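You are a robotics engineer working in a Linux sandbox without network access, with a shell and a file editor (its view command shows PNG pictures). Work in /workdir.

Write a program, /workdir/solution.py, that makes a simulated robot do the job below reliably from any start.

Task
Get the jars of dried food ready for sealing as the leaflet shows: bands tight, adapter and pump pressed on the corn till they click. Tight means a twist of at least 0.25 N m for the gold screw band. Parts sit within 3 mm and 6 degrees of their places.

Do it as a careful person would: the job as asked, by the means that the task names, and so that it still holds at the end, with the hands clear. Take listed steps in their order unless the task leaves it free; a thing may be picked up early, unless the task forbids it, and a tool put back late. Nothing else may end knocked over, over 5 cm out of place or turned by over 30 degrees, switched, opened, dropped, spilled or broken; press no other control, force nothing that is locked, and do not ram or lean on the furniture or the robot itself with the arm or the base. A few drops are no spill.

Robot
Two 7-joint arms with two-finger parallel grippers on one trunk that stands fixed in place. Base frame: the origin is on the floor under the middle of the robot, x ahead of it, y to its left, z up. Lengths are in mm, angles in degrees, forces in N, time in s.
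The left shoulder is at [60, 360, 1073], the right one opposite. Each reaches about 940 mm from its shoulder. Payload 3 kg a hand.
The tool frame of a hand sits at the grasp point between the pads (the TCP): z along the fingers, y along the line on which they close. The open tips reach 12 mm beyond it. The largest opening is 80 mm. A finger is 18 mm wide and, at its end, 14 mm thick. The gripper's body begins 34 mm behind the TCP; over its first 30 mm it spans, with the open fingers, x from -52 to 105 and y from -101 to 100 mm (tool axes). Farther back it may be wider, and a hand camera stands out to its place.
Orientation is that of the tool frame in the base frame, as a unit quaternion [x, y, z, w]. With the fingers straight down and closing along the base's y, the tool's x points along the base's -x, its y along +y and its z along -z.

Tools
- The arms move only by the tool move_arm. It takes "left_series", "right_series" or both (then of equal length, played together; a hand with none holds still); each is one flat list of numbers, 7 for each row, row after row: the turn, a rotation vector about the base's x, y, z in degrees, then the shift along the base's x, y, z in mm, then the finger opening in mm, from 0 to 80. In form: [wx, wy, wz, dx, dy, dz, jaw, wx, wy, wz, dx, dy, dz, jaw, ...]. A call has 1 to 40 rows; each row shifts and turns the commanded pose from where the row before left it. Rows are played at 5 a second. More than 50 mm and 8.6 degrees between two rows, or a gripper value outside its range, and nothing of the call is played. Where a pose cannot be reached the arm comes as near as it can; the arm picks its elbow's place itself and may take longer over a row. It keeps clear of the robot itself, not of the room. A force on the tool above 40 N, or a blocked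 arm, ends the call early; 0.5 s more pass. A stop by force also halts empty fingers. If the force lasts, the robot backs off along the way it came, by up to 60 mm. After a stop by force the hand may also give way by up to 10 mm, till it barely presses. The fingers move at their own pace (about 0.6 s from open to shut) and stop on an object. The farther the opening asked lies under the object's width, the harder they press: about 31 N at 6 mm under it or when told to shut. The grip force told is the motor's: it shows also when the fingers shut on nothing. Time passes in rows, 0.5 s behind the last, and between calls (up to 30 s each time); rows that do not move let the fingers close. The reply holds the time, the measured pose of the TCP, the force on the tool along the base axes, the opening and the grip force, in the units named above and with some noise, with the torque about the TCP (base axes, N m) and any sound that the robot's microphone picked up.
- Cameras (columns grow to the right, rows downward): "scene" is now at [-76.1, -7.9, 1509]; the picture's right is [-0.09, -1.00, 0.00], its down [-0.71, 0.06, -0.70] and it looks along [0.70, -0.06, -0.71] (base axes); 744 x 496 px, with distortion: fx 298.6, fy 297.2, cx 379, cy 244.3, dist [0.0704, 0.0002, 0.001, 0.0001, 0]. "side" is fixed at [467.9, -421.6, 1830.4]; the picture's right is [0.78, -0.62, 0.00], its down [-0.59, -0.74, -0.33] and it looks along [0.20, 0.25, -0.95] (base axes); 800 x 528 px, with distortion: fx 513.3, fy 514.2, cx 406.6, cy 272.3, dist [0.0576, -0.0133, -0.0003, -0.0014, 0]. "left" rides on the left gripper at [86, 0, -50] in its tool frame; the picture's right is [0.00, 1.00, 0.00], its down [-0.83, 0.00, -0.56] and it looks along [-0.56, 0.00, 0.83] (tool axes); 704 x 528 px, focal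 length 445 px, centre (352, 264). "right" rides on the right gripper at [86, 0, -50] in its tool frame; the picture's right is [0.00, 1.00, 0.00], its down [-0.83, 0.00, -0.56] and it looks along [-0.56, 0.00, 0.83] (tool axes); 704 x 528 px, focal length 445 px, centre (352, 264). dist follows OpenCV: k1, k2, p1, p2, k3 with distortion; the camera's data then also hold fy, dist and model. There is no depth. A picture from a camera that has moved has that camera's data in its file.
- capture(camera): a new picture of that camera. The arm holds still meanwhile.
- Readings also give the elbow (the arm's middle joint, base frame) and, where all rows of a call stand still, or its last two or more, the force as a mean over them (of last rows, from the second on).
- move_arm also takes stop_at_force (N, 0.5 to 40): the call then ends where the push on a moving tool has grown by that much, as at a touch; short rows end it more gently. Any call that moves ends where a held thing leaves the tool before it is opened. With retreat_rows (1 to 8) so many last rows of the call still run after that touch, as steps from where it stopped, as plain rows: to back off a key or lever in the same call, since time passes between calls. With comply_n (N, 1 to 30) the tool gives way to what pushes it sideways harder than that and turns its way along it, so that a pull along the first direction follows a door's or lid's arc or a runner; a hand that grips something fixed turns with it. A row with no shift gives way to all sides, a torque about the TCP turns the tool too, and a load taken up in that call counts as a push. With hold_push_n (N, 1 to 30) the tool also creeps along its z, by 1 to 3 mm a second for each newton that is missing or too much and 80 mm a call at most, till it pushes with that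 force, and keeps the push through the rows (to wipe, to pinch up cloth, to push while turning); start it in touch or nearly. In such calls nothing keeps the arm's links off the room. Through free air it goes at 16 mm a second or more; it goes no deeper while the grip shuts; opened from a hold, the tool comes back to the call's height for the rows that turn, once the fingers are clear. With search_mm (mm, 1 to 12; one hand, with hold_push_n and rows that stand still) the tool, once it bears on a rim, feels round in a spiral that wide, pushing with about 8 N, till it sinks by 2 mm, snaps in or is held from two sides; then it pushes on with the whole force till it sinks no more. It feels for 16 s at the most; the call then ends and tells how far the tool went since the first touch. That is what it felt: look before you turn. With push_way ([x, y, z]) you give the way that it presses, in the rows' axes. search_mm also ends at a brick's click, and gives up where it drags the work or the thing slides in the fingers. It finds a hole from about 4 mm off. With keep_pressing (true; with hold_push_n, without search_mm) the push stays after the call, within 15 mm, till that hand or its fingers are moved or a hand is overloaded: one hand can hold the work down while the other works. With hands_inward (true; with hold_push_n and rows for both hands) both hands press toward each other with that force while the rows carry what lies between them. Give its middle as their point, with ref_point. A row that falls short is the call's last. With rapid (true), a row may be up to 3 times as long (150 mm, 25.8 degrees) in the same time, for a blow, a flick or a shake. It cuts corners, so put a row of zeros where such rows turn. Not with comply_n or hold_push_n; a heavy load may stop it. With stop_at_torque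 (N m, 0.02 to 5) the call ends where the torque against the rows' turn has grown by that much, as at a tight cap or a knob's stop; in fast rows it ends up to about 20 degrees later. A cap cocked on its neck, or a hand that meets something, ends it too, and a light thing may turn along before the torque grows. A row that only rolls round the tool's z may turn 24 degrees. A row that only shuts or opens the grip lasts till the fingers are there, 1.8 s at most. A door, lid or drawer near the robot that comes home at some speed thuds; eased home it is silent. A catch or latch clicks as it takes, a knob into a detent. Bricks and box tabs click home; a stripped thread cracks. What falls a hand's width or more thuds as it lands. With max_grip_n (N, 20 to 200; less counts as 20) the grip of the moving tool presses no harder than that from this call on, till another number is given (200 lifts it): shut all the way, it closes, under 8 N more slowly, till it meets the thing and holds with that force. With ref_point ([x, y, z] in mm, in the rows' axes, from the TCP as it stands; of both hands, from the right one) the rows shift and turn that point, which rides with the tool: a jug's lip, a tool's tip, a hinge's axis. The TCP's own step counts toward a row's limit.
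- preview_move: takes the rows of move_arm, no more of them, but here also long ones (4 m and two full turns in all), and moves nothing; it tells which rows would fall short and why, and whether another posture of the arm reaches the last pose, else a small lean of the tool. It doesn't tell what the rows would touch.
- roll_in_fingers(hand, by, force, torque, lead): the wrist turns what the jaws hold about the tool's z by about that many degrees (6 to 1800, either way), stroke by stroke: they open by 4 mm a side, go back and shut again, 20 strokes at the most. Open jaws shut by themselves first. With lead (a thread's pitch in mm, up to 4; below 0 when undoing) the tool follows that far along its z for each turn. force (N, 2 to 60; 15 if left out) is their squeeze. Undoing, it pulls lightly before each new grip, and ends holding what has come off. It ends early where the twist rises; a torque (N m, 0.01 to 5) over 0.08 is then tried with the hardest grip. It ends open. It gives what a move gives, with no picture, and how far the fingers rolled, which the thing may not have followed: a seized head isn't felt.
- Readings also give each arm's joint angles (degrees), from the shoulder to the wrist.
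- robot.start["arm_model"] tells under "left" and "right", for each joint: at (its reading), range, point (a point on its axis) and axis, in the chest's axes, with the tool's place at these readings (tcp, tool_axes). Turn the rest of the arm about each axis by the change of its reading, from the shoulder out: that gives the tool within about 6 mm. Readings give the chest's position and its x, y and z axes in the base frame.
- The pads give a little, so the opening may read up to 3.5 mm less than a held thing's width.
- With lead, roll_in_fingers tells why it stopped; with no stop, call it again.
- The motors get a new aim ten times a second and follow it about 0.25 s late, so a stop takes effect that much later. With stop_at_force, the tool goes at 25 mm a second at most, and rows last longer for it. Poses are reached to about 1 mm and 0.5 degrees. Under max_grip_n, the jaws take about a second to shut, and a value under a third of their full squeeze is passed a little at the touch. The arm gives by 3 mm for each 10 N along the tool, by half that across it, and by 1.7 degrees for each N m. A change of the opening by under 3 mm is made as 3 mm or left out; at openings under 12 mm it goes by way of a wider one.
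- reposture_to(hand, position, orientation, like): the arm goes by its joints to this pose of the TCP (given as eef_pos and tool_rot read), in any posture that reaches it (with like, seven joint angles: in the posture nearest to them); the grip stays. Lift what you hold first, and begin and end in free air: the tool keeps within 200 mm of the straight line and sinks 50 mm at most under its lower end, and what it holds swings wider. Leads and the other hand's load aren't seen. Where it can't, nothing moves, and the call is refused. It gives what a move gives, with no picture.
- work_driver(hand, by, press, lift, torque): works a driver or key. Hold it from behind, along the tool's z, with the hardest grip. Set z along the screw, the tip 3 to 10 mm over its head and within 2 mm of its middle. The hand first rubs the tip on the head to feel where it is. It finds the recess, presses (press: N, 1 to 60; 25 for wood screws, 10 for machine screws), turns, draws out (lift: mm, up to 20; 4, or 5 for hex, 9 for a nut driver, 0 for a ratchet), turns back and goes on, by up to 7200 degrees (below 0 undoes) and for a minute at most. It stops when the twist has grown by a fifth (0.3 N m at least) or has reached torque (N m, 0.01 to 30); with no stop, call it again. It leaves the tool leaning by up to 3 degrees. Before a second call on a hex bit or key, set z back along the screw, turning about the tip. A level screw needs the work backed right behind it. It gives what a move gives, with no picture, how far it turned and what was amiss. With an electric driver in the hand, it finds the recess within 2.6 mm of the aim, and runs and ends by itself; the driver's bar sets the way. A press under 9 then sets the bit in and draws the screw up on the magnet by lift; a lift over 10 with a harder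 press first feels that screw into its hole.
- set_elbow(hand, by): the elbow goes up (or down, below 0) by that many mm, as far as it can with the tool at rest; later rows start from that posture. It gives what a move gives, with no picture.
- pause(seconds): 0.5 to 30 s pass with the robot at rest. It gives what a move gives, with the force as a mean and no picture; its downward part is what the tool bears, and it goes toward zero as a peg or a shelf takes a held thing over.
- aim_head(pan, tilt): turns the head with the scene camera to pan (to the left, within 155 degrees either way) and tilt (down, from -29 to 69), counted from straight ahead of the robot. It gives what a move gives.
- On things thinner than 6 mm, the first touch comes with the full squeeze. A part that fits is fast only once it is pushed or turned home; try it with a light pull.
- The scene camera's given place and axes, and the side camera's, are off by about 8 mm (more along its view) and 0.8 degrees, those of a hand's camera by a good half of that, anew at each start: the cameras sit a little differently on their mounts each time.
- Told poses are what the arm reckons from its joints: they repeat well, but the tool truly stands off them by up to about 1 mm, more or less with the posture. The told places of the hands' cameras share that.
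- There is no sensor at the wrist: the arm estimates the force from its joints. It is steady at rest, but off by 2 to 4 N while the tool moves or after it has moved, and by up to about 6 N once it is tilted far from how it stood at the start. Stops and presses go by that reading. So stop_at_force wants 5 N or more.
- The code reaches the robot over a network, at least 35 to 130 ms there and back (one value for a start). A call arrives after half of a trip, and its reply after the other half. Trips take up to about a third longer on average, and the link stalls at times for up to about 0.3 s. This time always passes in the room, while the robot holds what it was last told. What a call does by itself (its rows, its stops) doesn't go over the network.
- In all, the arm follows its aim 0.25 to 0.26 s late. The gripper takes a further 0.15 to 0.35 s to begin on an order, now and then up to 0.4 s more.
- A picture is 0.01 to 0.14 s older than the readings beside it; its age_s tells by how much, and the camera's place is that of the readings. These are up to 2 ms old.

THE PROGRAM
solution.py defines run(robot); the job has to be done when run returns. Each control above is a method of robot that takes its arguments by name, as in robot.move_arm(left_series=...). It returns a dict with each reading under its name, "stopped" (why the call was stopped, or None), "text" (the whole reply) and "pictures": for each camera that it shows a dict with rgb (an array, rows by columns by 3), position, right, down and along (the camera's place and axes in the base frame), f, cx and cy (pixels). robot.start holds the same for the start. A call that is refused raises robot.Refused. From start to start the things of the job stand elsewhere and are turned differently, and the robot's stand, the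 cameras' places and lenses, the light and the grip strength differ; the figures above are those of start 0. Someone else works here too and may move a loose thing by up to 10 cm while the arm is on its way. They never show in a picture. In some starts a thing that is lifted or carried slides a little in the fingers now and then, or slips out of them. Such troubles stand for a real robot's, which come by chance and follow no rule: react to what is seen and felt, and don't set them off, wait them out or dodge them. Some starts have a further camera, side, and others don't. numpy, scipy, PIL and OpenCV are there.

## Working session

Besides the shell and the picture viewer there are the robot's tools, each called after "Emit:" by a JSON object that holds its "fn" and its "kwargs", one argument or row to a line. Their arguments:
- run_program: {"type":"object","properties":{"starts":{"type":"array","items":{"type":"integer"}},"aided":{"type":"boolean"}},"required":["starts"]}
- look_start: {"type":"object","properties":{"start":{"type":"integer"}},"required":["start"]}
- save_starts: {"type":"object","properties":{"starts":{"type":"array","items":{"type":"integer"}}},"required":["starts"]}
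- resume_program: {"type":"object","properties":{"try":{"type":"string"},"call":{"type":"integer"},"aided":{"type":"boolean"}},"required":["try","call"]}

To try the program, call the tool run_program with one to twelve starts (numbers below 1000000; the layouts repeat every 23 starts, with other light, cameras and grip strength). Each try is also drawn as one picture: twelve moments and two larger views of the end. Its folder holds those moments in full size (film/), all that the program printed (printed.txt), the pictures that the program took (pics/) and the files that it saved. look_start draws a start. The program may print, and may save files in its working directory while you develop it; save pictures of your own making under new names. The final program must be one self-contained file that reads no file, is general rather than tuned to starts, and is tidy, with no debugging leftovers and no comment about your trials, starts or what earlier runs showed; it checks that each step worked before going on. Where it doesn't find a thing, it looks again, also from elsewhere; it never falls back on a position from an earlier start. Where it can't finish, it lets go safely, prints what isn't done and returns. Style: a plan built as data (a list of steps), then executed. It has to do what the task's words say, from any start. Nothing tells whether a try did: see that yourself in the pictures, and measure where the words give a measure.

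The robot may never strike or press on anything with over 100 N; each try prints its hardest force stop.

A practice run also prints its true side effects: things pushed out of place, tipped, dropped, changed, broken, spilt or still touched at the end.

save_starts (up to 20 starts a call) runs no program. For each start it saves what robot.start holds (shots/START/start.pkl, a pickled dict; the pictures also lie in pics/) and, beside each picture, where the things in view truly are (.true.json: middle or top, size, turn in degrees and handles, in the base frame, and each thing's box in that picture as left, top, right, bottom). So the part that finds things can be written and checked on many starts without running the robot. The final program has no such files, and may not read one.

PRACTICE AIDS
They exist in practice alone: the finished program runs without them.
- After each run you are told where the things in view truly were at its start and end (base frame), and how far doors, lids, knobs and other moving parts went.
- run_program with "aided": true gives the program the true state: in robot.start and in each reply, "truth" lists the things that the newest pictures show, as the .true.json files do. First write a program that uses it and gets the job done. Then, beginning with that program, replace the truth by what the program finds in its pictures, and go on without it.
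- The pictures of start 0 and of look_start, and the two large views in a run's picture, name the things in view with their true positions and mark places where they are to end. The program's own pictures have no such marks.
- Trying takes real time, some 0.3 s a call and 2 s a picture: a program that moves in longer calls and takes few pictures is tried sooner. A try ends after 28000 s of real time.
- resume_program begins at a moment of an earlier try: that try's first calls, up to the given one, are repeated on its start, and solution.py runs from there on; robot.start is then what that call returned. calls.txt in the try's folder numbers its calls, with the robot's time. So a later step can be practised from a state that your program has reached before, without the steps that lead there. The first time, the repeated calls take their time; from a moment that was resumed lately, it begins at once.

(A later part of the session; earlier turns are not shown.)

```bash
cd /workdir && sed -n 78,292p dev/p4.py
```

```text
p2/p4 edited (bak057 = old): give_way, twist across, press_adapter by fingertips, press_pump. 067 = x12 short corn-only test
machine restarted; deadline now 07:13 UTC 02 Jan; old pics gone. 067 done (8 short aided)
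067: fingertip press NOT better (rms 1.9 vs held 1.4; one 40N stop). hypothesis rejected; analysing direction
068 = x12 slow stepping held adapter w/ trace.txt
        def spot(x, y):
            return np.array([x, middle + arm.side * y, TABLE])

        ahead = bearing(spot(730, 290) - arm.shoulder)
        poses = [watching(spot(730, 290), 400, attitude(ahead + yaw * arm.side, -10))
                 for yaw in (95, 0, -95)]
        spots = [(610, 290)] + thorough * [(600, 100), (820, 100), (820, 360), (600, 400)]
        views = []
        for pose in poses + [arm.viewpoint(spot(x, y), 380) for x, y in spots]:
            self.go(arm, pose)
            views.append(arm.look())
        for view in views:
            view.hide(*(thing.skin() for thing in scene.placed()))

        def half(step, z):
            across = middle + 320 * arm.side + np.arange(-340, 340, step)
            return grid(np.arange(400, 1060, step), across, z)

        def on_this_side(thing):
            return (thing.middle[1] - middle) * arm.side > 0

        tray, match = find_tray(views, half(2, TABLE + TRAY_RIM))
        if match > 0.45:
            scene.trays = [other for other in scene.trays if not on_this_side(other)] + [tray]
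        if not any(map(on_this_side, scene.trays)):
            raise Trouble(f"the {arm.name} tray is not to be seen")
        scene.loose = [thing for thing in scene.loose if not on_this_side(thing)]
        floors = scene.floor(half(5, 0).reshape(-1, 3))
        for thing in filter(on_this_side, find_parts(views, (*HOLDS, "stand"), floors)):
            scene.note(thing)

    def locate_holder(self, arm):
        """Measures the holder's pose anew."""
        scene = self.scene
        middle = scene.holder.middle
        for x, y in ((0, 0), (-70, 60), (40, -60)):
            view = self.look_at(arm, middle + [x, y * arm.side, 0], 380)
            guess = find_holder(view)[0]
            seats = {food: sight(view, scene.seat(food).over(ring_of(guess, food).foot))
                     for food in FOODS}
            seats = {food: seat for food, seat in seats.items() if seat}
            if len(seats) > 2:
                scene.set_holder(holder_under(seats))
                return
        raise Trouble("the holder is not to be seen")

    def census(self):
        held = [arm.load for arm in self.arms if arm.load]
        return Counter(thing.kind for thing in self.scene.loose + self.scene.placed() + held)

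    def take_stock(self):
        """Looks for the loose parts with the hands that are free; harder if some are missing.
        Where there seem to be too many of a kind, the indistinct ones do not count."""
        for thorough in (False, True):
            for arm in self.arms:
                if not arm.load:
                    self.survey(arm, thorough)
            surplus = (self.census() - PARTS).keys() & PARTS
            self.scene.loose = [thing for thing in self.scene.loose
                                if thing.edges > 0.85 or thing.kind not in surplus]
            missing = PARTS - self.census()
            if not missing:
                return
        print("Not to be seen: " + ", ".join(missing.elements()))

    def recover(self):
        """After a trouble: lets go of what is not to be carried, and finds everything anew."""
        for arm in self.arms:
            if not arm.load and arm.jaw == 0:
                arm.set_jaws(min(arm.width + 15, OPEN))
        if len(self.scene.trays) == 2:
            self.locate_holder(self.left if self.right.load else self.right)
            self.take_stock()

    def draw_holder_near(self):
        """Pinches the walls of the two nearest rings together and slides the holder, if need be."""
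        arm, scene = self.right, self.scene
        shift = plan_pull(scene, *self.arms)
        if np.linalg.norm(shift) < 12:
            return

        def pinch(first, second):
            return arm.across((first.at(16) + second.at(16)) / 2, second.foot - first.foot)

        rings = sorted((ring_of(scene.holder, food) for food in FOODS), key=lambda r: r.foot[0])[:2]
        arm.jaw = 64
        self.go(arm, pinch(*rings).backed(1.5 * HOVER))
        view = arm.look()
        rings = [sight(view, ring) for ring in rings]
        if not all(rings):
            raise Trouble("the holder is no longer where it was")
        arm.grip(pinch(*rings), 41.5)
        arm.move(arm.aim.shifted(shift), stride=10)
        arm.release(64)
        self.locate_holder(arm)

    # -- fetching

    def take(self, grasp):
        if not grasp.arm:
            raise Trouble("there is no way to take the part")
        arm, hold = grasp.arm, HOLDS[grasp.thing.kind]
        arm.jaw = hold.opening
        self.go(arm, grasp.pose.backed(HOVER + 20 * self.vantage))
        thing, load = sight(arm.look(), grasp.thing), grasp.pose.holding(grasp.thing)
        try:
            if not thing:
                raise Trouble(f"the {load.kind} is not to be seen where it was")
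            arm.grip(pose_for(load, thing, grasp.pose.rotation), hold.width, hold.squeeze)
        except Trouble:
            self.scene.snags.append(fingertips(grasp.pose, hold.opening))
            raise
        arm.load = load
        self.scene.loose = [other for other in self.scene.loose if other is not grasp.thing]
        return arm

    def choose(self, kind, food):
        """A grasp of a part for a stack. If need be, things are first moved to make it possible."""
        scene = self.scene
        for limit in 2 * [AWKWARD] + 5 * [np.inf]:
            things = [thing for thing in scene.loose if thing.kind == kind]
            if not things:
                raise Trouble(f"no {kind} is to be seen")
            grasp = plan_grasp(scene, self.arms, things, scene.place(kind, food))
            if grasp.cost < limit:
                return grasp
            if not self.relay(things[0], food) and not grasp.arm and not self.roll_near(things[0]):
                break
        raise Trouble(f"the {kind} is out of reach")

    def roll_near(self, pump):
        """Rolls a pump that lies too far off a little nearer. A tray that is in the way is drawn
        back first."""
        arm = min(self.arms, key=lambda arm: apart(arm.shoulder, pump.foot))
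        if pump.kind != "pump" or pump.axis[2] > 0.3 or arm.slack(arm.upright(pump.middle)) > 0:
            return False
        way = unit(np.cross(pump.axis, UP))
        way *= np.sign(way @ (arm.shoulder - pump.foot))
        tray = self.scene.tray_near(arm.shoulder)
        in_the_way = tray.distance(pump.middle + 150 * way) < 0 < tray.distance(pump.middle)
        if in_the_way and arm not in self.tray_homes:
            self.tray_homes[arm] = tray.middle
            self.slide_tray(arm, tray.middle - [80, 0, 0])
            return True
        plan = plan_rake(self.scene, arm, pump, way)
        if not plan:
            return False
        hook, arm.jaw = plan
        self.go(arm, hook.shifted(14 * UP))
        arm.feel(5, hook)
        drawn = arm.aim.shifted(RAKE * way)
        arm.feel(15, drawn, drawn.backed(15))
        arm.release(OPEN)
        self.survey(arm, False)
        return True

    def slide_tray(self, arm, goal):
        """Drags the tray on an arm's side to a place, under the fingertips."""
        for _ in range(3):
            middle = self.scene.tray_near(arm.shoulder).middle
            if apart(middle, goal) < 15:
                return
            touch = arm.upright(at_height(middle, TABLE + TRAY + 12))
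            arm.jaw = 50
            self.go(arm, touch.backed(25))
            arm.feel(6, touch.backed(-2))
            arm.push(12, [arm.aim] * 3 + arm.path(arm.aim, arm.aim.shifted(goal - middle), 5))
            arm.release(OPEN)
            self.survey(arm, False)
        raise Trouble("the tray does not slide")

    def return_trays(self):
        for arm, home in self.tray_homes.items():
            self.stand_back()
            self.slide_tray(arm, home)

    def relay(self, thing, food):
        """Moves a part that lies awkwardly to a free spot, or else a part that is in its way."""
        for part in sorted(self.scene.loose, key=lambda part: apart(part.middle, thing.middle)):
            if part.kind in HOLDS and apart(part.middle, thing.middle) < 150:
                grasp, spot = plan_relay(self.scene, self.arms, part, food)
                if grasp.arm:
                    self.take(grasp)
                    self.set_aside(grasp.arm, [spot])
                    return True
        return False

    def fetch(self, kind, food):
        """Gets a part into a hand that can set it on a stack. Returns that hand's plan."""
        if not any(arm.load for arm in self.arms):
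            self.take(self.choose(kind, food))
        site = Site(self.scene, self.scene.place(kind, food))
        plan = cheapest(site.approach(arm, arm.load) for arm in self.arms
                        if arm.load and arm.load.kind == kind)
        if not plan.arm:
            self.stand_back()
            raise Trouble(f"the {kind} could not be seated as it was held")
        return plan

    def set_aside(self, arm, spots):
        """Sets a load down at one of these spots; from a little higher if the fingers need that."""
        for rise in (0, 5, 10):
            plan = cheapest(Site(self.scene, spot.over(spot.foot, rise)).approach(arm, arm.load)
                            for spot in spots)
            if plan.arm:
                self.go(arm, plan.pose.shifted(15 * UP))
                arm.feel(6, plan.pose.shifted(-(2 + rise) * UP))
                self.scene.loose.append(plan.thing.over(plan.thing.foot, -rise))
                arm.release(HOLDS[plan.thing.kind].opening)
                return
        raise Trouble(f"there is no room to set the {arm.load.kind} down")

    def bring(self, kind, food):
        """Brings a part to just over its seat. Returns the arm and the tool's pose at the end."""
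        hold = HOLDS[kind]
```

```bash
cd /workdir && cat dev/p2.py; ls runs | tail -20; cat dev/cl.py
```

```text
# ---------------------------------------------------------------------------------------------
# Moving
# ---------------------------------------------------------------------------------------------

OPEN = 80.0                                 # the jaws' widest opening
FULL_SQUEEZE = 200                          # as a limit of the grip, this lifts it
REACH = 712.0                               # from the shoulder to the middle of the wrist
UPPER_ARM, FOREARM = 326.6, 392.8
WRIST_SPAN = 148.0                          # how far the tool may roll from its middle position
SAG = 50.0                                  # how far the hand may sink when it goes by the joints
CAMERA = np.array([86.0, 0.0, -50.0])       # the hand camera in the tool's frame
CAMERA_AXIS = np.array([-0.5624, 0.0, 0.8268])
HAND_BODY = np.array([[(-24, -102, -60), (24, 102, -34)], [(-33, -102, -100), (33, 102, -60)],
                      [(-53, -20, -86), (114, 20, -44)], [(-48, -48, -290), (48, 48, -100)]])


class Trouble(Exception):
    """Something did not go as it should."""


def attitude(yaw, pitch=0.0):
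    """Fingers down, the camera toward the robot at yaw 0. A negative pitch lifts the camera."""
    return turn([0, 0, yaw]) @ turn([0, 180 - pitch, 0])


def watching(target, distance, rotation):
    """The pose of this orientation in which the camera looks at a target."""
    return Pose(target - rotation @ (CAMERA + distance * CAMERA_AXIS), rotation)


def swing(start, end):
    """The shortest turn that takes one direction to another."""
    axis = np.cross(start, end)
    angle = np.degrees(np.arctan2(np.linalg.norm(axis), start @ end))
    return angle * (unit(axis) if np.linalg.norm(axis) > 1e-6 else spokes(start, 1)[0])


def lean_of(pose):
    return float(np.linalg.norm(swing(-UP, pose.rotation[:, 2])))


def finger_boxes(opening):
    """The fingers as boxes (low corner, high corner) in the tool's frame."""
    half = opening / 2
    finger = np.array([[(-9, half, -10), (9, half + 14.5, 12)],
                       [(-11, half + 3, -34), (11, half + 27, -10)]])
    return np.concatenate([finger, np.sort(finger * [1, -1, 1], axis=1)])


def fingertips(pose, opening):
    return pose.to_base(np.array([(0, side * (opening / 2 + 7), 12) for side in (1, -1)]))


def hand_boxes(opening):
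    return np.concatenate([finger_boxes(opening), HAND_BODY])


def corners(boxes):
    return boxes[:, list(product((0, 1), repeat=3)), [0, 1, 2]]


def clearance(pose, opening, points):
    """How near the hand comes to any of these points."""
    boxes = hand_boxes(opening)
    local = pose.to_tool(points)[:, None]
    outside = np.maximum(np.maximum(boxes[:, 0] - local, local - boxes[:, 1]), 0)
    return float(np.sqrt((outside ** 2).sum(-1).min(initial=1e4)))


class Arm:
    """One arm with its gripper and camera. aim is the commanded pose, pose the measured one."""

    def __init__(self, robot, name):
        self.robot, self.name = robot, name
        self.side = 1 if name == "left" else -1
        self.shoulder = np.array([60.0, 360.0 * self.side, 1073.0])
        self.mount = np.zeros(6)
        self.cast = colour_cast([robot.start["pictures"][name]])
        self.load = None
        self.clicks = 0
        self.read(robot.start)
        self.aim, self.jaw = self.pose, OPEN

    def read(self, reply):
        rotation = Rotation.from_quat(reply[f"{self.name}_tool_rot"]).as_matrix()
        self.pose = Pose(np.array(reply[f"{self.name}_eef_pos"], float), rotation)
        self.joints = list(reply[f"{self.name}_joint angles"])
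        self.width = reply[f"{self.name}_gripper_width"]
        self.force = np.array(reply[f"{self.name}_contact_force"], float)
        self.torque = np.array(reply[f"{self.name}_wrist_torque"], float)
        self.stopped = reply["stopped"]
        self.clicks += any("snap" in line for line in reply["text"].splitlines() if "heard" in line)

    # -- what it can reach

    def middle_yaw(self, position):
        return bearing(position - self.shoulder) - 45 * self.side

    def posture(self, pose):
        """With the elbow up: the wrist's distance from the shoulder, its bend and its roll."""
        fingers = pose.rotation[:, 2]
        forearm = last_joint = pose.position - 207 * fingers - self.shoulder
        for _ in range(3):
            offset = unit(forearm - (forearm @ fingers) * fingers)
            wrist = last_joint - 88 * offset
            length, ahead = np.linalg.norm(wrist), unit(at_height(wrist, 0))
            cosine = (length ** 2 + FOREARM ** 2 - UPPER_ARM ** 2) / (2 * length * FOREARM)
            dip = 0.21 + np.arccos(min(cosine, 1)) - np.arcsin(wrist[2] / length)
            forearm = np.cos(dip) * ahead - np.sin(dip) * UP
        downward = np.degrees(-fingers @ (np.sin(dip) * ahead + np.cos(dip) * UP))
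        sideways = 40 * (fingers[0] * ahead[1] - fingers[1] * ahead[0]) ** 2
        return length, downward + sideways, wrap(bearing(-offset @ pose.rotation) + 45 * self.side)

    def slack(self, pose):
        """How far this pose is from the arm's limits; below 0 beyond them."""
        length, bend, roll = self.posture(pose)
        return min(REACH - length, 3 * (bend - 8), 2 * (WRIST_SPAN - abs(roll)))

    def wrist(self, pose):
        """The tool's lean as a rotation vector, and its roll from the wrist's middle position."""
        lean = swing(-UP, pose.rotation[:, 2])
        yaw = bearing(-turn(-lean) @ pose.rotation[:, 0])
        roll = self.posture(pose)[2]
        return lean, roll + wrap(yaw - self.middle_yaw(pose.position) - roll)

    def posed(self, position, lean, roll):
        return Pose(position, turn(lean) @ attitude(self.middle_yaw(position) + roll))

    def upright(self, position, roll=0.0):
        return self.posed(position, np.zeros(3), roll)

    def across(self, position, line):
        """The upright pose in which the jaws shut along a line."""
        return self.upright(position, (bearing(line) - self.middle_yaw(position)) % 180 - 90)

    def pointing(self, target, distance, roll):
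        """A pose that points the fingers at a target, as upright as the arm's length allows."""
        sideways = unit(np.cross(target - self.shoulder, UP))
        poses = [self.posed(target + distance * turn(lean * sideways) @ UP, lean * sideways, roll)
                 for lean in range(0, 50, 5)]
        return next((pose for pose in poses if self.slack(pose) > 30), poses[-1])

    def viewpoint(self, target, distance):
        """A pose from which the camera looks down on a target."""
        def cost(pose):
            slant = np.linalg.norm(swing(-UP, pose.rotation @ CAMERA_AXIS))
            outward = pose.rotation[:, 2] @ unit(at_height(target - self.shoulder, 0))
            return (slant + 0.4 * lean_of(pose) + 5 * max(0, 30 - self.slack(pose))
                    + 0.05 * abs(self.wrist(pose)[1]) + 50 * max(0, -outward))

        return min((watching(target, distance, attitude(yaw, pitch))
                    for yaw in range(0, 360, 15) for pitch in (0, -12, -24)), key=cost)

    # -- motion

    def path(self, start, end, stride=35.0, twist=8.0):
        """Poses on the straight way between two poses, turning the way the wrist can."""
        first, last = (np.hstack([pose.position, *self.wrist(pose)]) for pose in (start, end))
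        change = last - first
        swung = self.middle_yaw(end.position) - self.middle_yaw(start.position)
        count = max(np.linalg.norm(change[:3]) / stride,
                    (np.linalg.norm(change[3:6]) + abs(change[6] + swung) + abs(swung) / 3) / twist)
        steps = np.linspace(first, last, int(count) + 2)[1:]
        return [self.posed(step[:3], step[3:6], step[6]) for step in steps]

    def route(self, waypoints, stride):
        legs = zip((self.aim, *waypoints), waypoints)
        return [pose for start, end in legs for pose in self.path(start, end, stride)]

    def play(self, poses, **options):
        """Moves through these poses, one to a row. Tells whether the motion was stopped."""
        for first in range(0, len(poses), 40):
            rows = []
            for pose in poses[first:first + 40]:
                rows += [*turn_between(self.aim.rotation, pose.rotation),
                         *(pose.position - self.aim.position), self.jaw]
                self.aim = pose
            series = {f"{self.name}_series": [float(value) for value in rows]}
            self.read(self.robot.move_arm(**series, **options))
            self.follow_up()
            if self.stopped:
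                return True
        return False

    def follow_up(self):
        """Draws the aim toward the measured pose, which scatters a little about the true aim."""
        shift = self.pose.position - self.aim.position
        twist = turn_between(self.aim.rotation, self.pose.rotation)
        lost = self.stopped or np.linalg.norm(shift) > 1.6 or np.linalg.norm(twist) > 1.2
        share = 1.0 if lost else 0.3
        self.aim = self.aim.turned(share * twist, self.aim.position).shifted(share * shift)

    def move(self, *waypoints, stride=35.0):
        """Moves through free air."""
        stopped = self.play(self.route(waypoints, stride))
        self.check_load()
        if stopped:
            raise Trouble(f"the {self.name} arm was stopped: {self.stopped}")
        if np.linalg.norm(self.pose.position - waypoints[-1].position) > 12:
            raise Trouble(f"the {self.name} arm fell short")

    def feel(self, force, *waypoints):
        """Moves slowly and stops at a touch. Tells whether it touched."""
        touched = self.play(self.route(waypoints, 4.5), stop_at_force=force)
        self.check_load()
        return touched

    def probe(self, goal, short, spacing):
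        """Feels its way down to a pose, or at most so far short of it. Where something is in the
        way, it tries at spots round about. Unlike rubbing, this does not shake the work."""
        for number in range(24):
            spot = goal.shifted(0.6 * spacing * np.sqrt(number) * heading(137.5 * number))
            if number:
                lifted = self.aim.shifted(2 * UP)
                self.move(lifted, spot.raised_to(lifted.position[2]))
            self.feel(6, spot)
            if self.pose.position[2] < goal.position[2] + short:
                return
        raise Trouble(f"the {self.load.kind} does not go down to its seat")

    def push(self, force, poses=None, brace=0 * UP, **options):
        """Presses down, at rest or on the way through these poses, and then eases off.

        Under such a load the arm gives upward and outward, so the rows draw it inward. brace is
        a further shift, made once the push has built up. After a click the jaws open while some
        of the push still holds the work flat. Returns the last twist on the tool.
        """
        clicks = self.clicks
        outward = 0.11 * force * unit(at_height(self.aim.position - self.shoulder, 0))
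        poses = [pose.shifted(brace * np.clip(row / 6 - 0.5, 0, 1) - outward * min(1, row / 3))
                 for row, pose in enumerate(poses or [self.aim] * 8, 1)]
        if self.play(poses, hold_push_n=force, push_way=[0, 0, -1], **options):
            return options["stop_at_torque"] if "torque" in self.stopped else self.torque[2]
        twist = self.torque[2]
        give = 0.5 * force * UP + 0.85 * (outward - brace)
        self.play(self.path(self.aim, self.aim.shifted(0.4 * give), 3))
        if self.clicks > clicks:
            self.let_go(self.width + 11)
        self.play(self.path(self.aim, self.aim.shifted(0.6 * give), 3))
        return twist

    def give_way(self):
        """Yields to a sideways force, so that nothing springs back as the jaws open."""
        for _ in range(3):
            sideways = at_height(self.force, 0)
            if np.linalg.norm(sideways) > 3:
                self.play([self.aim.shifted(0.3 * sideways)])

    def hang(self, goal):
        """How far the hand and its load reach below the TCP on the way to a pose."""
        points = corners(hand_boxes(OPEN)).reshape(-1, 3)
        if self.load:
            points = np.concatenate([points, self.load.skin()])
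        return max(-(points @ pose.rotation[2]).min()
                   for pose in [self.aim] + self.path(self.aim, goal))

    def travel(self, goal, ceiling):
        """Goes to a pose with the hand and its load above the ceiling on the way."""
        height = ceiling + self.hang(goal)
        self.move(self.aim.raised_to(height), goal.raised_to(height), goal)

    def needs_unrolling(self):
        """With the upper arm rolled, the elbow swings far out as the hand is drawn straight back.
        An open jar is carried straight all the same, for it has to stay level."""
        return abs(self.joints[2]) > 30 and not (self.load and self.load.kind in FOODS)

    def unroll(self, goal, ceiling):
        """Goes to an upright pose by the joints, to end with the elbow straight up."""
        height = ceiling + self.hang(goal) + SAG
        self.play(self.path(self.aim, self.aim.raised_to(height)))
        over, inward = goal.raised_to(height), -self.side * bearing(goal.position - self.shoulder)
        with suppress(self.robot.Refused):
            self.read(self.robot.reposture_to(
                hand=self.name, position=over.position.tolist(),
                orientation=Rotation.from_matrix(over.rotation).as_quat().tolist(),
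                like=[inward, 0, 0, 120, 0, 60, -45]))
            self.aim = over
            self.follow_up()
        self.travel(goal, ceiling)

    def set_jaws(self, opening, **options):
        self.jaw = opening
        for _ in range(3):
            before = self.width
            self.play([self.aim] * 2, **options)
            if abs(self.width - opening) < 2 or abs(self.width - before) < 0.6:
                break

    def grip(self, pose, width, squeeze=FULL_SQUEEZE):
        """Feels its way to a pose and shuts the jaws on something of this width."""
        self.feel(8, pose.backed(-0.8 * pose.to_tool(self.aim.position)[2]), pose)
        if np.linalg.norm(self.pose.position - pose.position) > 3:
            raise Trouble("the fingers met something on their way in")
        opening = self.jaw
        self.set_jaws(0, max_grip_n=squeeze)
        shut = self.width
        if abs(shut - width) > 3:
            self.set_jaws(opening)
            raise Trouble(f"the jaws shut to {shut:.0f} mm instead of {width:.0f} mm")

    def let_go(self, opening):
        self.load = None
        self.set_jaws(opening)

    def release(self, opening):
        """Lets go and draws the hand back."""
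        self.let_go(opening)
        self.move(self.aim.backed(HOVER), stride=20)

    def find_load(self, view):
        """Sees how the load sits between the jaws, and leaves it out of the picture's account.
        Glass shows too many edges to be searched for widely."""
        def fitted(guess):
            return fit(view, guess, (3, 1, 3, 0.3, 4, 0), pose.rotation)

        pose = self.pose
        best = kept = fitted(pose.carrying(self.load))
        slips = () if kept.kind in FOODS else product((0, -4, 4, -8, 8), (0, -2.5, 2.5))
        for tilt, depth in slips:
            slid = pose.turned(tilt * pose.rotation[:, 1], pose.position)
            guess = slid.shifted(depth * view.axes[2]).carrying(self.load)
            thing = fitted(slide_to_edges(view, guess, 8.5, view.axes[:2] * [[0.2], [0.6]]))
            if thing.edges > max(best.edges, kept.edges + 0.12):
                best = thing
        if best.edges > 0.5:
            self.load = pose.holding(best)
        view.hide(pose.carrying(self.load).skin())

    def check_load(self):
        if self.load and self.width < HOLDS[self.load.kind].width - 6:
            kind, self.load = self.load.kind, None
            raise Trouble(f"the {kind} slipped out of the fingers")

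    def look(self):
        """A picture from the hand's camera, with the fingers left out of account."""
        picture = self.robot.capture(camera=self.name)["pictures"][self.name]
        view = View(picture, self.mount, self.cast)
        view.hide(*self.pose.to_base(corners(finger_boxes(self.width) + np.array([[-1], [1]]))))
        return view
077_start35
077_start46
077_start49
077_start54
078_start20
078_start32
078_start46
078_start54
079_start134
079_start135
079_start136
079_start137
079_start138
079_start139
079_start140
079_start142
079_start143
079_start144
079_start145
079_start146
import sys,glob,json
def show(run,lo,hi):
    calls=[l.split() for l in open(f'/workdir/runs/{run}/calls.txt') if l[0].isdigit()]
    ps=sorted(glob.glob(f'/workdir/runs/{run}/pics/*t.json')); caps=[c for c in calls if c[3]=='capture']; ps=ps[len(ps)-len(caps):]
    P={c[0]:p for c,p in zip(caps,ps)}; t=0; out=''
    for c in calls:
        if lo<=int(c[0])<=hi:
            if c[3]=='capture':
                j=json.load(open(P[c[0]])); p=[j['position'][i]+150*j['along'][i] for i in range(3)]
                out+=f'\n#{c[0]} {P[c[0]].split("/")[-1][:5]} sees {p[0]:.0f},{p[1]:.0f} z{j["position"][2]:.0f}:'
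            else: out+=f' {float(c[1])-t:.1f}'
        t=float(c[1])
    print(run,out)
show(sys.argv[1],int(sys.argv[2]),int(sys.argv[3]))
```

```bash
cd /workdir; ls runs/079_start136 runs/079_start136/film; cat runs/079_start136/printed.txt; wc -l runs/079_start136/calls.txt; python dev/cl.py 079_start136 400 900
```

```text
runs/079_start136:
calls.txt
film
film.png
pics
printed.txt
solution.py

runs/079_start136/film:
00_0s.png
01_45s.png
02_125s.png
03_179s.png
04_257s.png
05_360s.png
06_556s.png
07_782s.png
08_974s.png
09_1141s.png
10_1404s.png
11_1634s.png
press the pump into the adapter: the pump slipped out of the fingers
press the pump into the adapter: the pump is out of reach
press the pump into the adapter: the pump is out of reach
press the pump into the adapter: the pump is out of reach
press the pump into the adapter: the pump is out of reach
press the pump into the adapter: the pump is out of reach
press the pump into the adapter: the pump is out of reach
press the pump into the adapter: the pump is out of reach
push the trays back: the tray does not slide
Not done: press the pump into the adapter
669 runs/079_start136/calls.txt
079_start136 
#400 446_l sees 766,270 z1104: 2.0
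#402 448_l sees 630,209 z1113: 23.3 1.2 2.8 1.3 1.4 6.8
#409 456_l sees 712,73 z1104: 4.0
#411 458_l sees 632,200 z1104: 4.0
#413 460_l sees 766,269 z1104: 2.1
#415 462_l sees 630,209 z1113: 23.6 1.4 2.8 1.3 1.4 6.4
#422 470_l sees 710,74 z1106: 4.0
#424 472_l sees 632,201 z1104: 4.0
#426 474_l sees 767,270 z1104: 2.0
#428 476_l sees 631,208 z1113: 23.8 1.4 2.8 1.1 1.5 6.2
#435 484_l sees 711,73 z1104: 4.0
#437 486_l sees 631,201 z1104: 4.0
#439 488_l sees 765,270 z1104: 2.0
#441 490_l sees 630,209 z1114: 22.2
#443 492_l sees 896,251 z875: 3.7 1.4 1.0 1.4 1.4 3.4 4.8
#451 501_r sees 686,-152 z1135: 5.4 4.8
#454 504_l sees 711,71 z1103: 4.0
#456 506_l sees 631,203 z1104: 3.8
#458 508_l sees 766,270 z1105: 2.0
#460 510_l sees 630,209 z1114: 11.4 4.5
#463 513_r sees 747,-305 z1106: 4.0
#465 516_r sees 628,-400 z1106: 4.0
#467 518_r sees 732,-510 z1106: 2.0
#469 520_r sees 611,-448 z1116: 20.0
#471 522_r sees 684,-152 z1135: 5.4 4.7
#474 525_l sees 711,73 z1104: 4.0
#476 527_l sees 631,201 z1104: 4.0
#478 529_l sees 767,270 z1104: 2.1
#480 531_l sees 630,208 z1113: 8.5 1.9 1.1 4.6
#485 537_r sees 747,-304 z1105: 3.8
#487 539_r sees 627,-399 z1107: 4.0
#489 541_r sees 733,-509 z1106: 2.0
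#491 543_r sees 611,-447 z1116: 19.8
#493 545_r sees 684,-151 z1134: 5.4 4.7
#496 548_l sees 711,74 z1104: 4.0
#498 550_l sees 631,202 z1104: 4.1
#500 552_l sees 766,270 z1103: 2.0
#502 555_l sees 631,209 z1112: 11.3 4.7
#505 558_r sees 747,-304 z1106: 4.0
#507 560_r sees 628,-400 z1106: 4.0
#509 562_r sees 732,-511 z1106: 2.1
#511 564_r sees 611,-447 z1115: 20.0
#513 566_r sees 684,-151 z1134: 5.2 4.8
#516 569_l sees 712,72 z1102: 4.0
#518 572_l sees 632,202 z1105: 4.0
#520 574_l sees 767,270 z1105: 2.0
#522 576_l sees 630,209 z1113: 8.6 1.7 1.2 4.6
#527 581_r sees 746,-305 z1105: 3.8
#529 583_r sees 627,-400 z1106: 4.0
#531 585_r sees 732,-510 z1107: 2.0
#533 587_r sees 610,-448 z1116: 20.0
#535 589_r sees 685,-152 z1135: 1.5 2.6 1.9 4.8
#540 595_l sees 711,72 z1103: 4.0
#542 597_l sees 631,201 z1103: 4.0
#544 599_l sees 766,270 z1104: 2.0
#546 601_l sees 630,209 z1113: 12.2 4.8
#549 604_r sees 747,-305 z1107: 3.8
#551 606_r sees 628,-399 z1106: 4.0
#553 608_r sees 731,-509 z1106: 2.0
#555 610_r sees 610,-448 z1116: 20.0
#557 612_r sees 684,-152 z1135: 1.5 1.7 1.1 4.8
#562 618_l sees 712,74 z1104: 4.0
#564 620_l sees 632,200 z1103: 4.0
#566 622_l sees 766,270 z1103: 2.0
#568 624_l sees 630,209 z1112: 8.9 1.7 1.2 4.6
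#573 629_r sees 747,-303 z1107: 4.0
#575 631_r sees 627,-400 z1106: 4.1
#577 633_r sees 732,-511 z1106: 2.1
#579 635_r sees 610,-447 z1116: 20.3
#581 637_r sees 685,-152 z1134: 5.4 4.8
#584 640_l sees 711,73 z1103: 4.0
#586 643_l sees 631,201 z1103: 4.0
#588 645_l sees 766,270 z1104: 2.0
#590 647_l sees 630,209 z1112: 11.4 4.6
#593 650_r sees 745,-304 z1106: 4.0
#595 652_r sees 627,-400 z1108: 4.0
#597 654_r sees 731,-510 z1107: 2.0
#599 656_r sees 610,-448 z1116: 21.3 3.2 2.1 4.0 0.7 1.0 1.4 1.3 5.5
#609 666_l sees 711,73 z1104: 4.0
#611 669_l sees 630,201 z1104: 4.0
#613 671_l sees 765,269 z1104: 2.0
#615 673_l sees 629,209 z1114: 12.1 2.3 2.4 0.8 0.9 1.4 1.5 5.4
#624 682_l sees 710,73 z1104: 4.0
#626 684_l sees 630,200 z1104: 4.0
#628 686_l sees 765,269 z1104: 2.0
#630 688_l sees 631,209 z1113: 12.8 2.2 2.0 0.8 0.9 1.4 1.4 5.4
#639 697_l sees 712,74 z1104: 4.0
#641 699_l sees 631,201 z1104: 4.0
#643 702_l sees 765,269 z1104: 2.0
#645 704_l sees 630,209 z1113: 11.9 4.5
#648 707_r sees 683,-152 z1135: 1.7 1.7 1.2 4.8
#653 712_l sees 712,73 z1102: 4.0
#655 714_l sees 631,203 z1105: 4.0
#657 716_l sees 767,271 z1104: 2.1
#659 718_l sees 630,211 z1114: 11.5 4.9
#662 721_r sees 746,-304 z1106: 4.0
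#664 723_r sees 627,-398 z1106: 4.0
#666 725_r sees 732,-509 z1106: 2.0
#668 727_r sees 610,-447 z1115: 9.9
```

View /workdir/runs/079_start136/film.png

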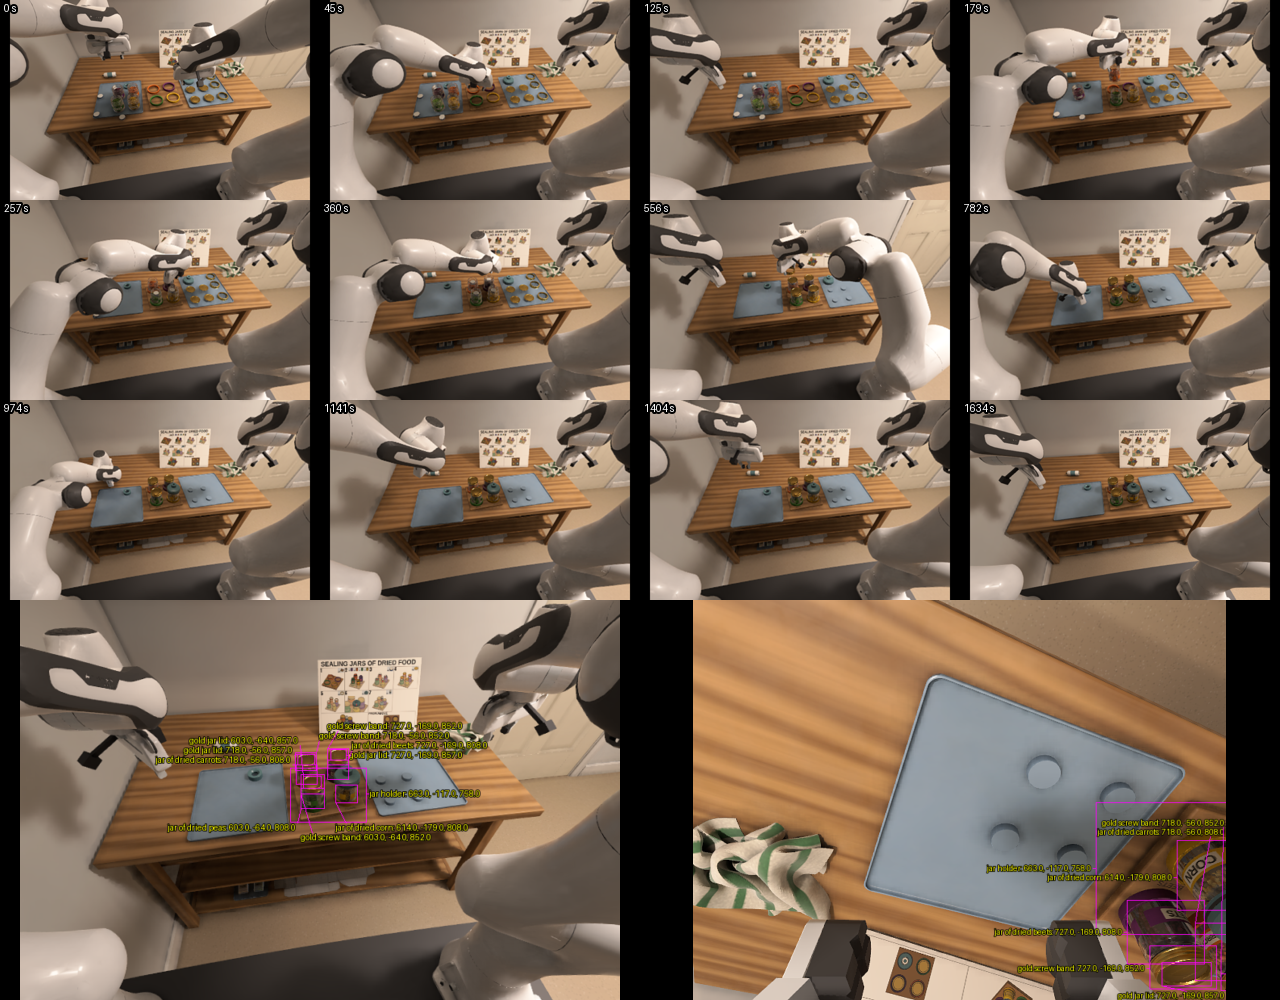

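```bash
cd /workdir && python dev/cl.py 079_start136 330 400; cat dev/tile.py; cat dev/lk.py; ls runs/079_start136/pics | wc -l; ls runs/079_start136/pics | tail -8
```

```text
079_start136  0.7 0.8 1.3 1.4
#334 377_r sees 728,-166 z972: 4.7 3.6 1.8 1.0 3.8 1.0 1.1 0.8 1.8 1.4 1.3 1.4 1.6 1.0 3.3
#350 393_r sees 792,-338 z909: 3.7 1.5 1.0 3.3
#355 399_r sees 630,-149 z1024: 2.1 0.9 1.2 1.4 1.4 0.9 2.2 1.0 1.1 2.2 1.0 1.6 1.1 1.4 1.4
#371 415_r sees 611,-181 z1003: 14.3 3.4 2.0 4.5 0.8 1.0 1.5 1.4 5.2
#381 426_l sees 712,73 z1103: 4.0
#383 428_l sees 631,202 z1104: 4.0
#385 430_l sees 766,270 z1103: 2.0
#387 432_l sees 631,210 z1113: 12.4 2.1 2.4 0.7 1.0 1.4 1.3 5.5
#396 442_l sees 711,72 z1104: 4.0
#398 444_l sees 630,201 z1104: 4.1
#400 446_l sees 766,270 z1104:
import sys,cv2,numpy as np
# usage: tile.py out cols scale files...
out,cols,sc=sys.argv[1],int(sys.argv[2]),float(sys.argv[3])
ims=[]
for f in sys.argv[4:]:
    im=cv2.imread(f)
    if ims: im=cv2.resize(im,ims[0].shape[1::-1],interpolation=cv2.INTER_AREA)
    else: im=cv2.resize(im,None,fx=sc,fy=sc,interpolation=cv2.INTER_AREA)
    cv2.putText(im,'/'.join(f.split('/')[-3::2])[-30:],(4,14),0,.45,(0,255,255),1); ims.append(im)
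while len(ims)%cols: ims.append(ims[0]*0)
cv2.imwrite(out,np.vstack([np.hstack(ims[i:i+cols]) for i in range(0,len(ims),cols)]))
"""replays the looks of a run offline"""
import json,glob,sys,time,os
exec(''.join(open(f'/workdir/dev/p{i}.py').read() for i in (1,2,3,4)))
np.set_printoptions(precision=1,suppress=True,linewidth=170)
_t=open('/workdir/dev/tail.py').read(); exec(_t[_t.index('KIND='):_t.index('class Spy')]); exec(_t[_t.index('def T2'):_t.index('def hook')])
class O: pass
SPY=O()
def pic(f):
    d=json.load(open(f[:-4]+'.json')); d={k:(np.array(v) if isinstance(v,list) else v) for k,v in d.items()}; d['rgb']=cv2.imread(f)[:,:,::-1].copy(); return d
def looks(run): return {d['n']:d for d in map(json.loads,open(f'/workdir/runs/{run}/looks.jsonl'))}
import pickle; _r=O(); _r.start=pickle.load(open('/workdir/shots/0/start.pkl','rb')); _r.start['pictures']={k:{'rgb':np.full((9,9,3),99,np.uint8)} for k in ('left','right')}
def look(run,n):
    d=looks(run)[n]; job=Job(_r); restore(job,d['state']); a=getattr(job,d['arm']); a.pose=a.aim=Pose(*map(np.array,d['pose'])); a.width=d['width']
    fs=sorted(glob.glob(f'/workdir/runs/{run}/pics/*t.png'),key=lambda f:int(os.path.basename(f).split('_')[0])); ns=list(looks(run)); p=pic(fs[ns.index(n)-len(ns)]); _r.capture=lambda camera:{'pictures':{camera:p}}
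    SPY.truth=d['truth']; return job,a,a.look()
def true(kind,near):
    c=min((np.array(q['centre']) for q in SPY.truth if KIND.get(q['name'],'pump' if 'pump' in q['name'] else '')==kind),key=lambda c:np.linalg.norm(c-near))
    return Thing(kind,c-SHAPES[kind].height/2*UP)
def draw(v,things=(),im=None,col=(255,0,255)):
    im=v.rgb[:,:,::-1].copy() if im is None else im
    for t in things:
        for p in v.project(outline(v,t)[0] if isinstance(t,Thing) else t.skin()): cv2.circle(im,(int(round(p[0])),int(round(p[1]))),1,col,-1)
    return im
def tile(ims,cols,sc=1,out='/workdir/dev/a.png'):
    ims=[cv2.resize(i,None,fx=sc,fy=sc,interpolation=cv2.INTER_AREA if sc<1 else cv2.INTER_CUBIC) for i in ims]
    while len(ims)%cols: ims.append(ims[0]*0)
    cv2.imwrite(out,np.vstack([np.hstack(ims[i:i+cols]) for i in range(0,len(ims),cols)]))
378
721_right.json
721_right.png
723_right.json
723_right.png
725_right.json
725_right.png
727_right.json
727_right.png
```

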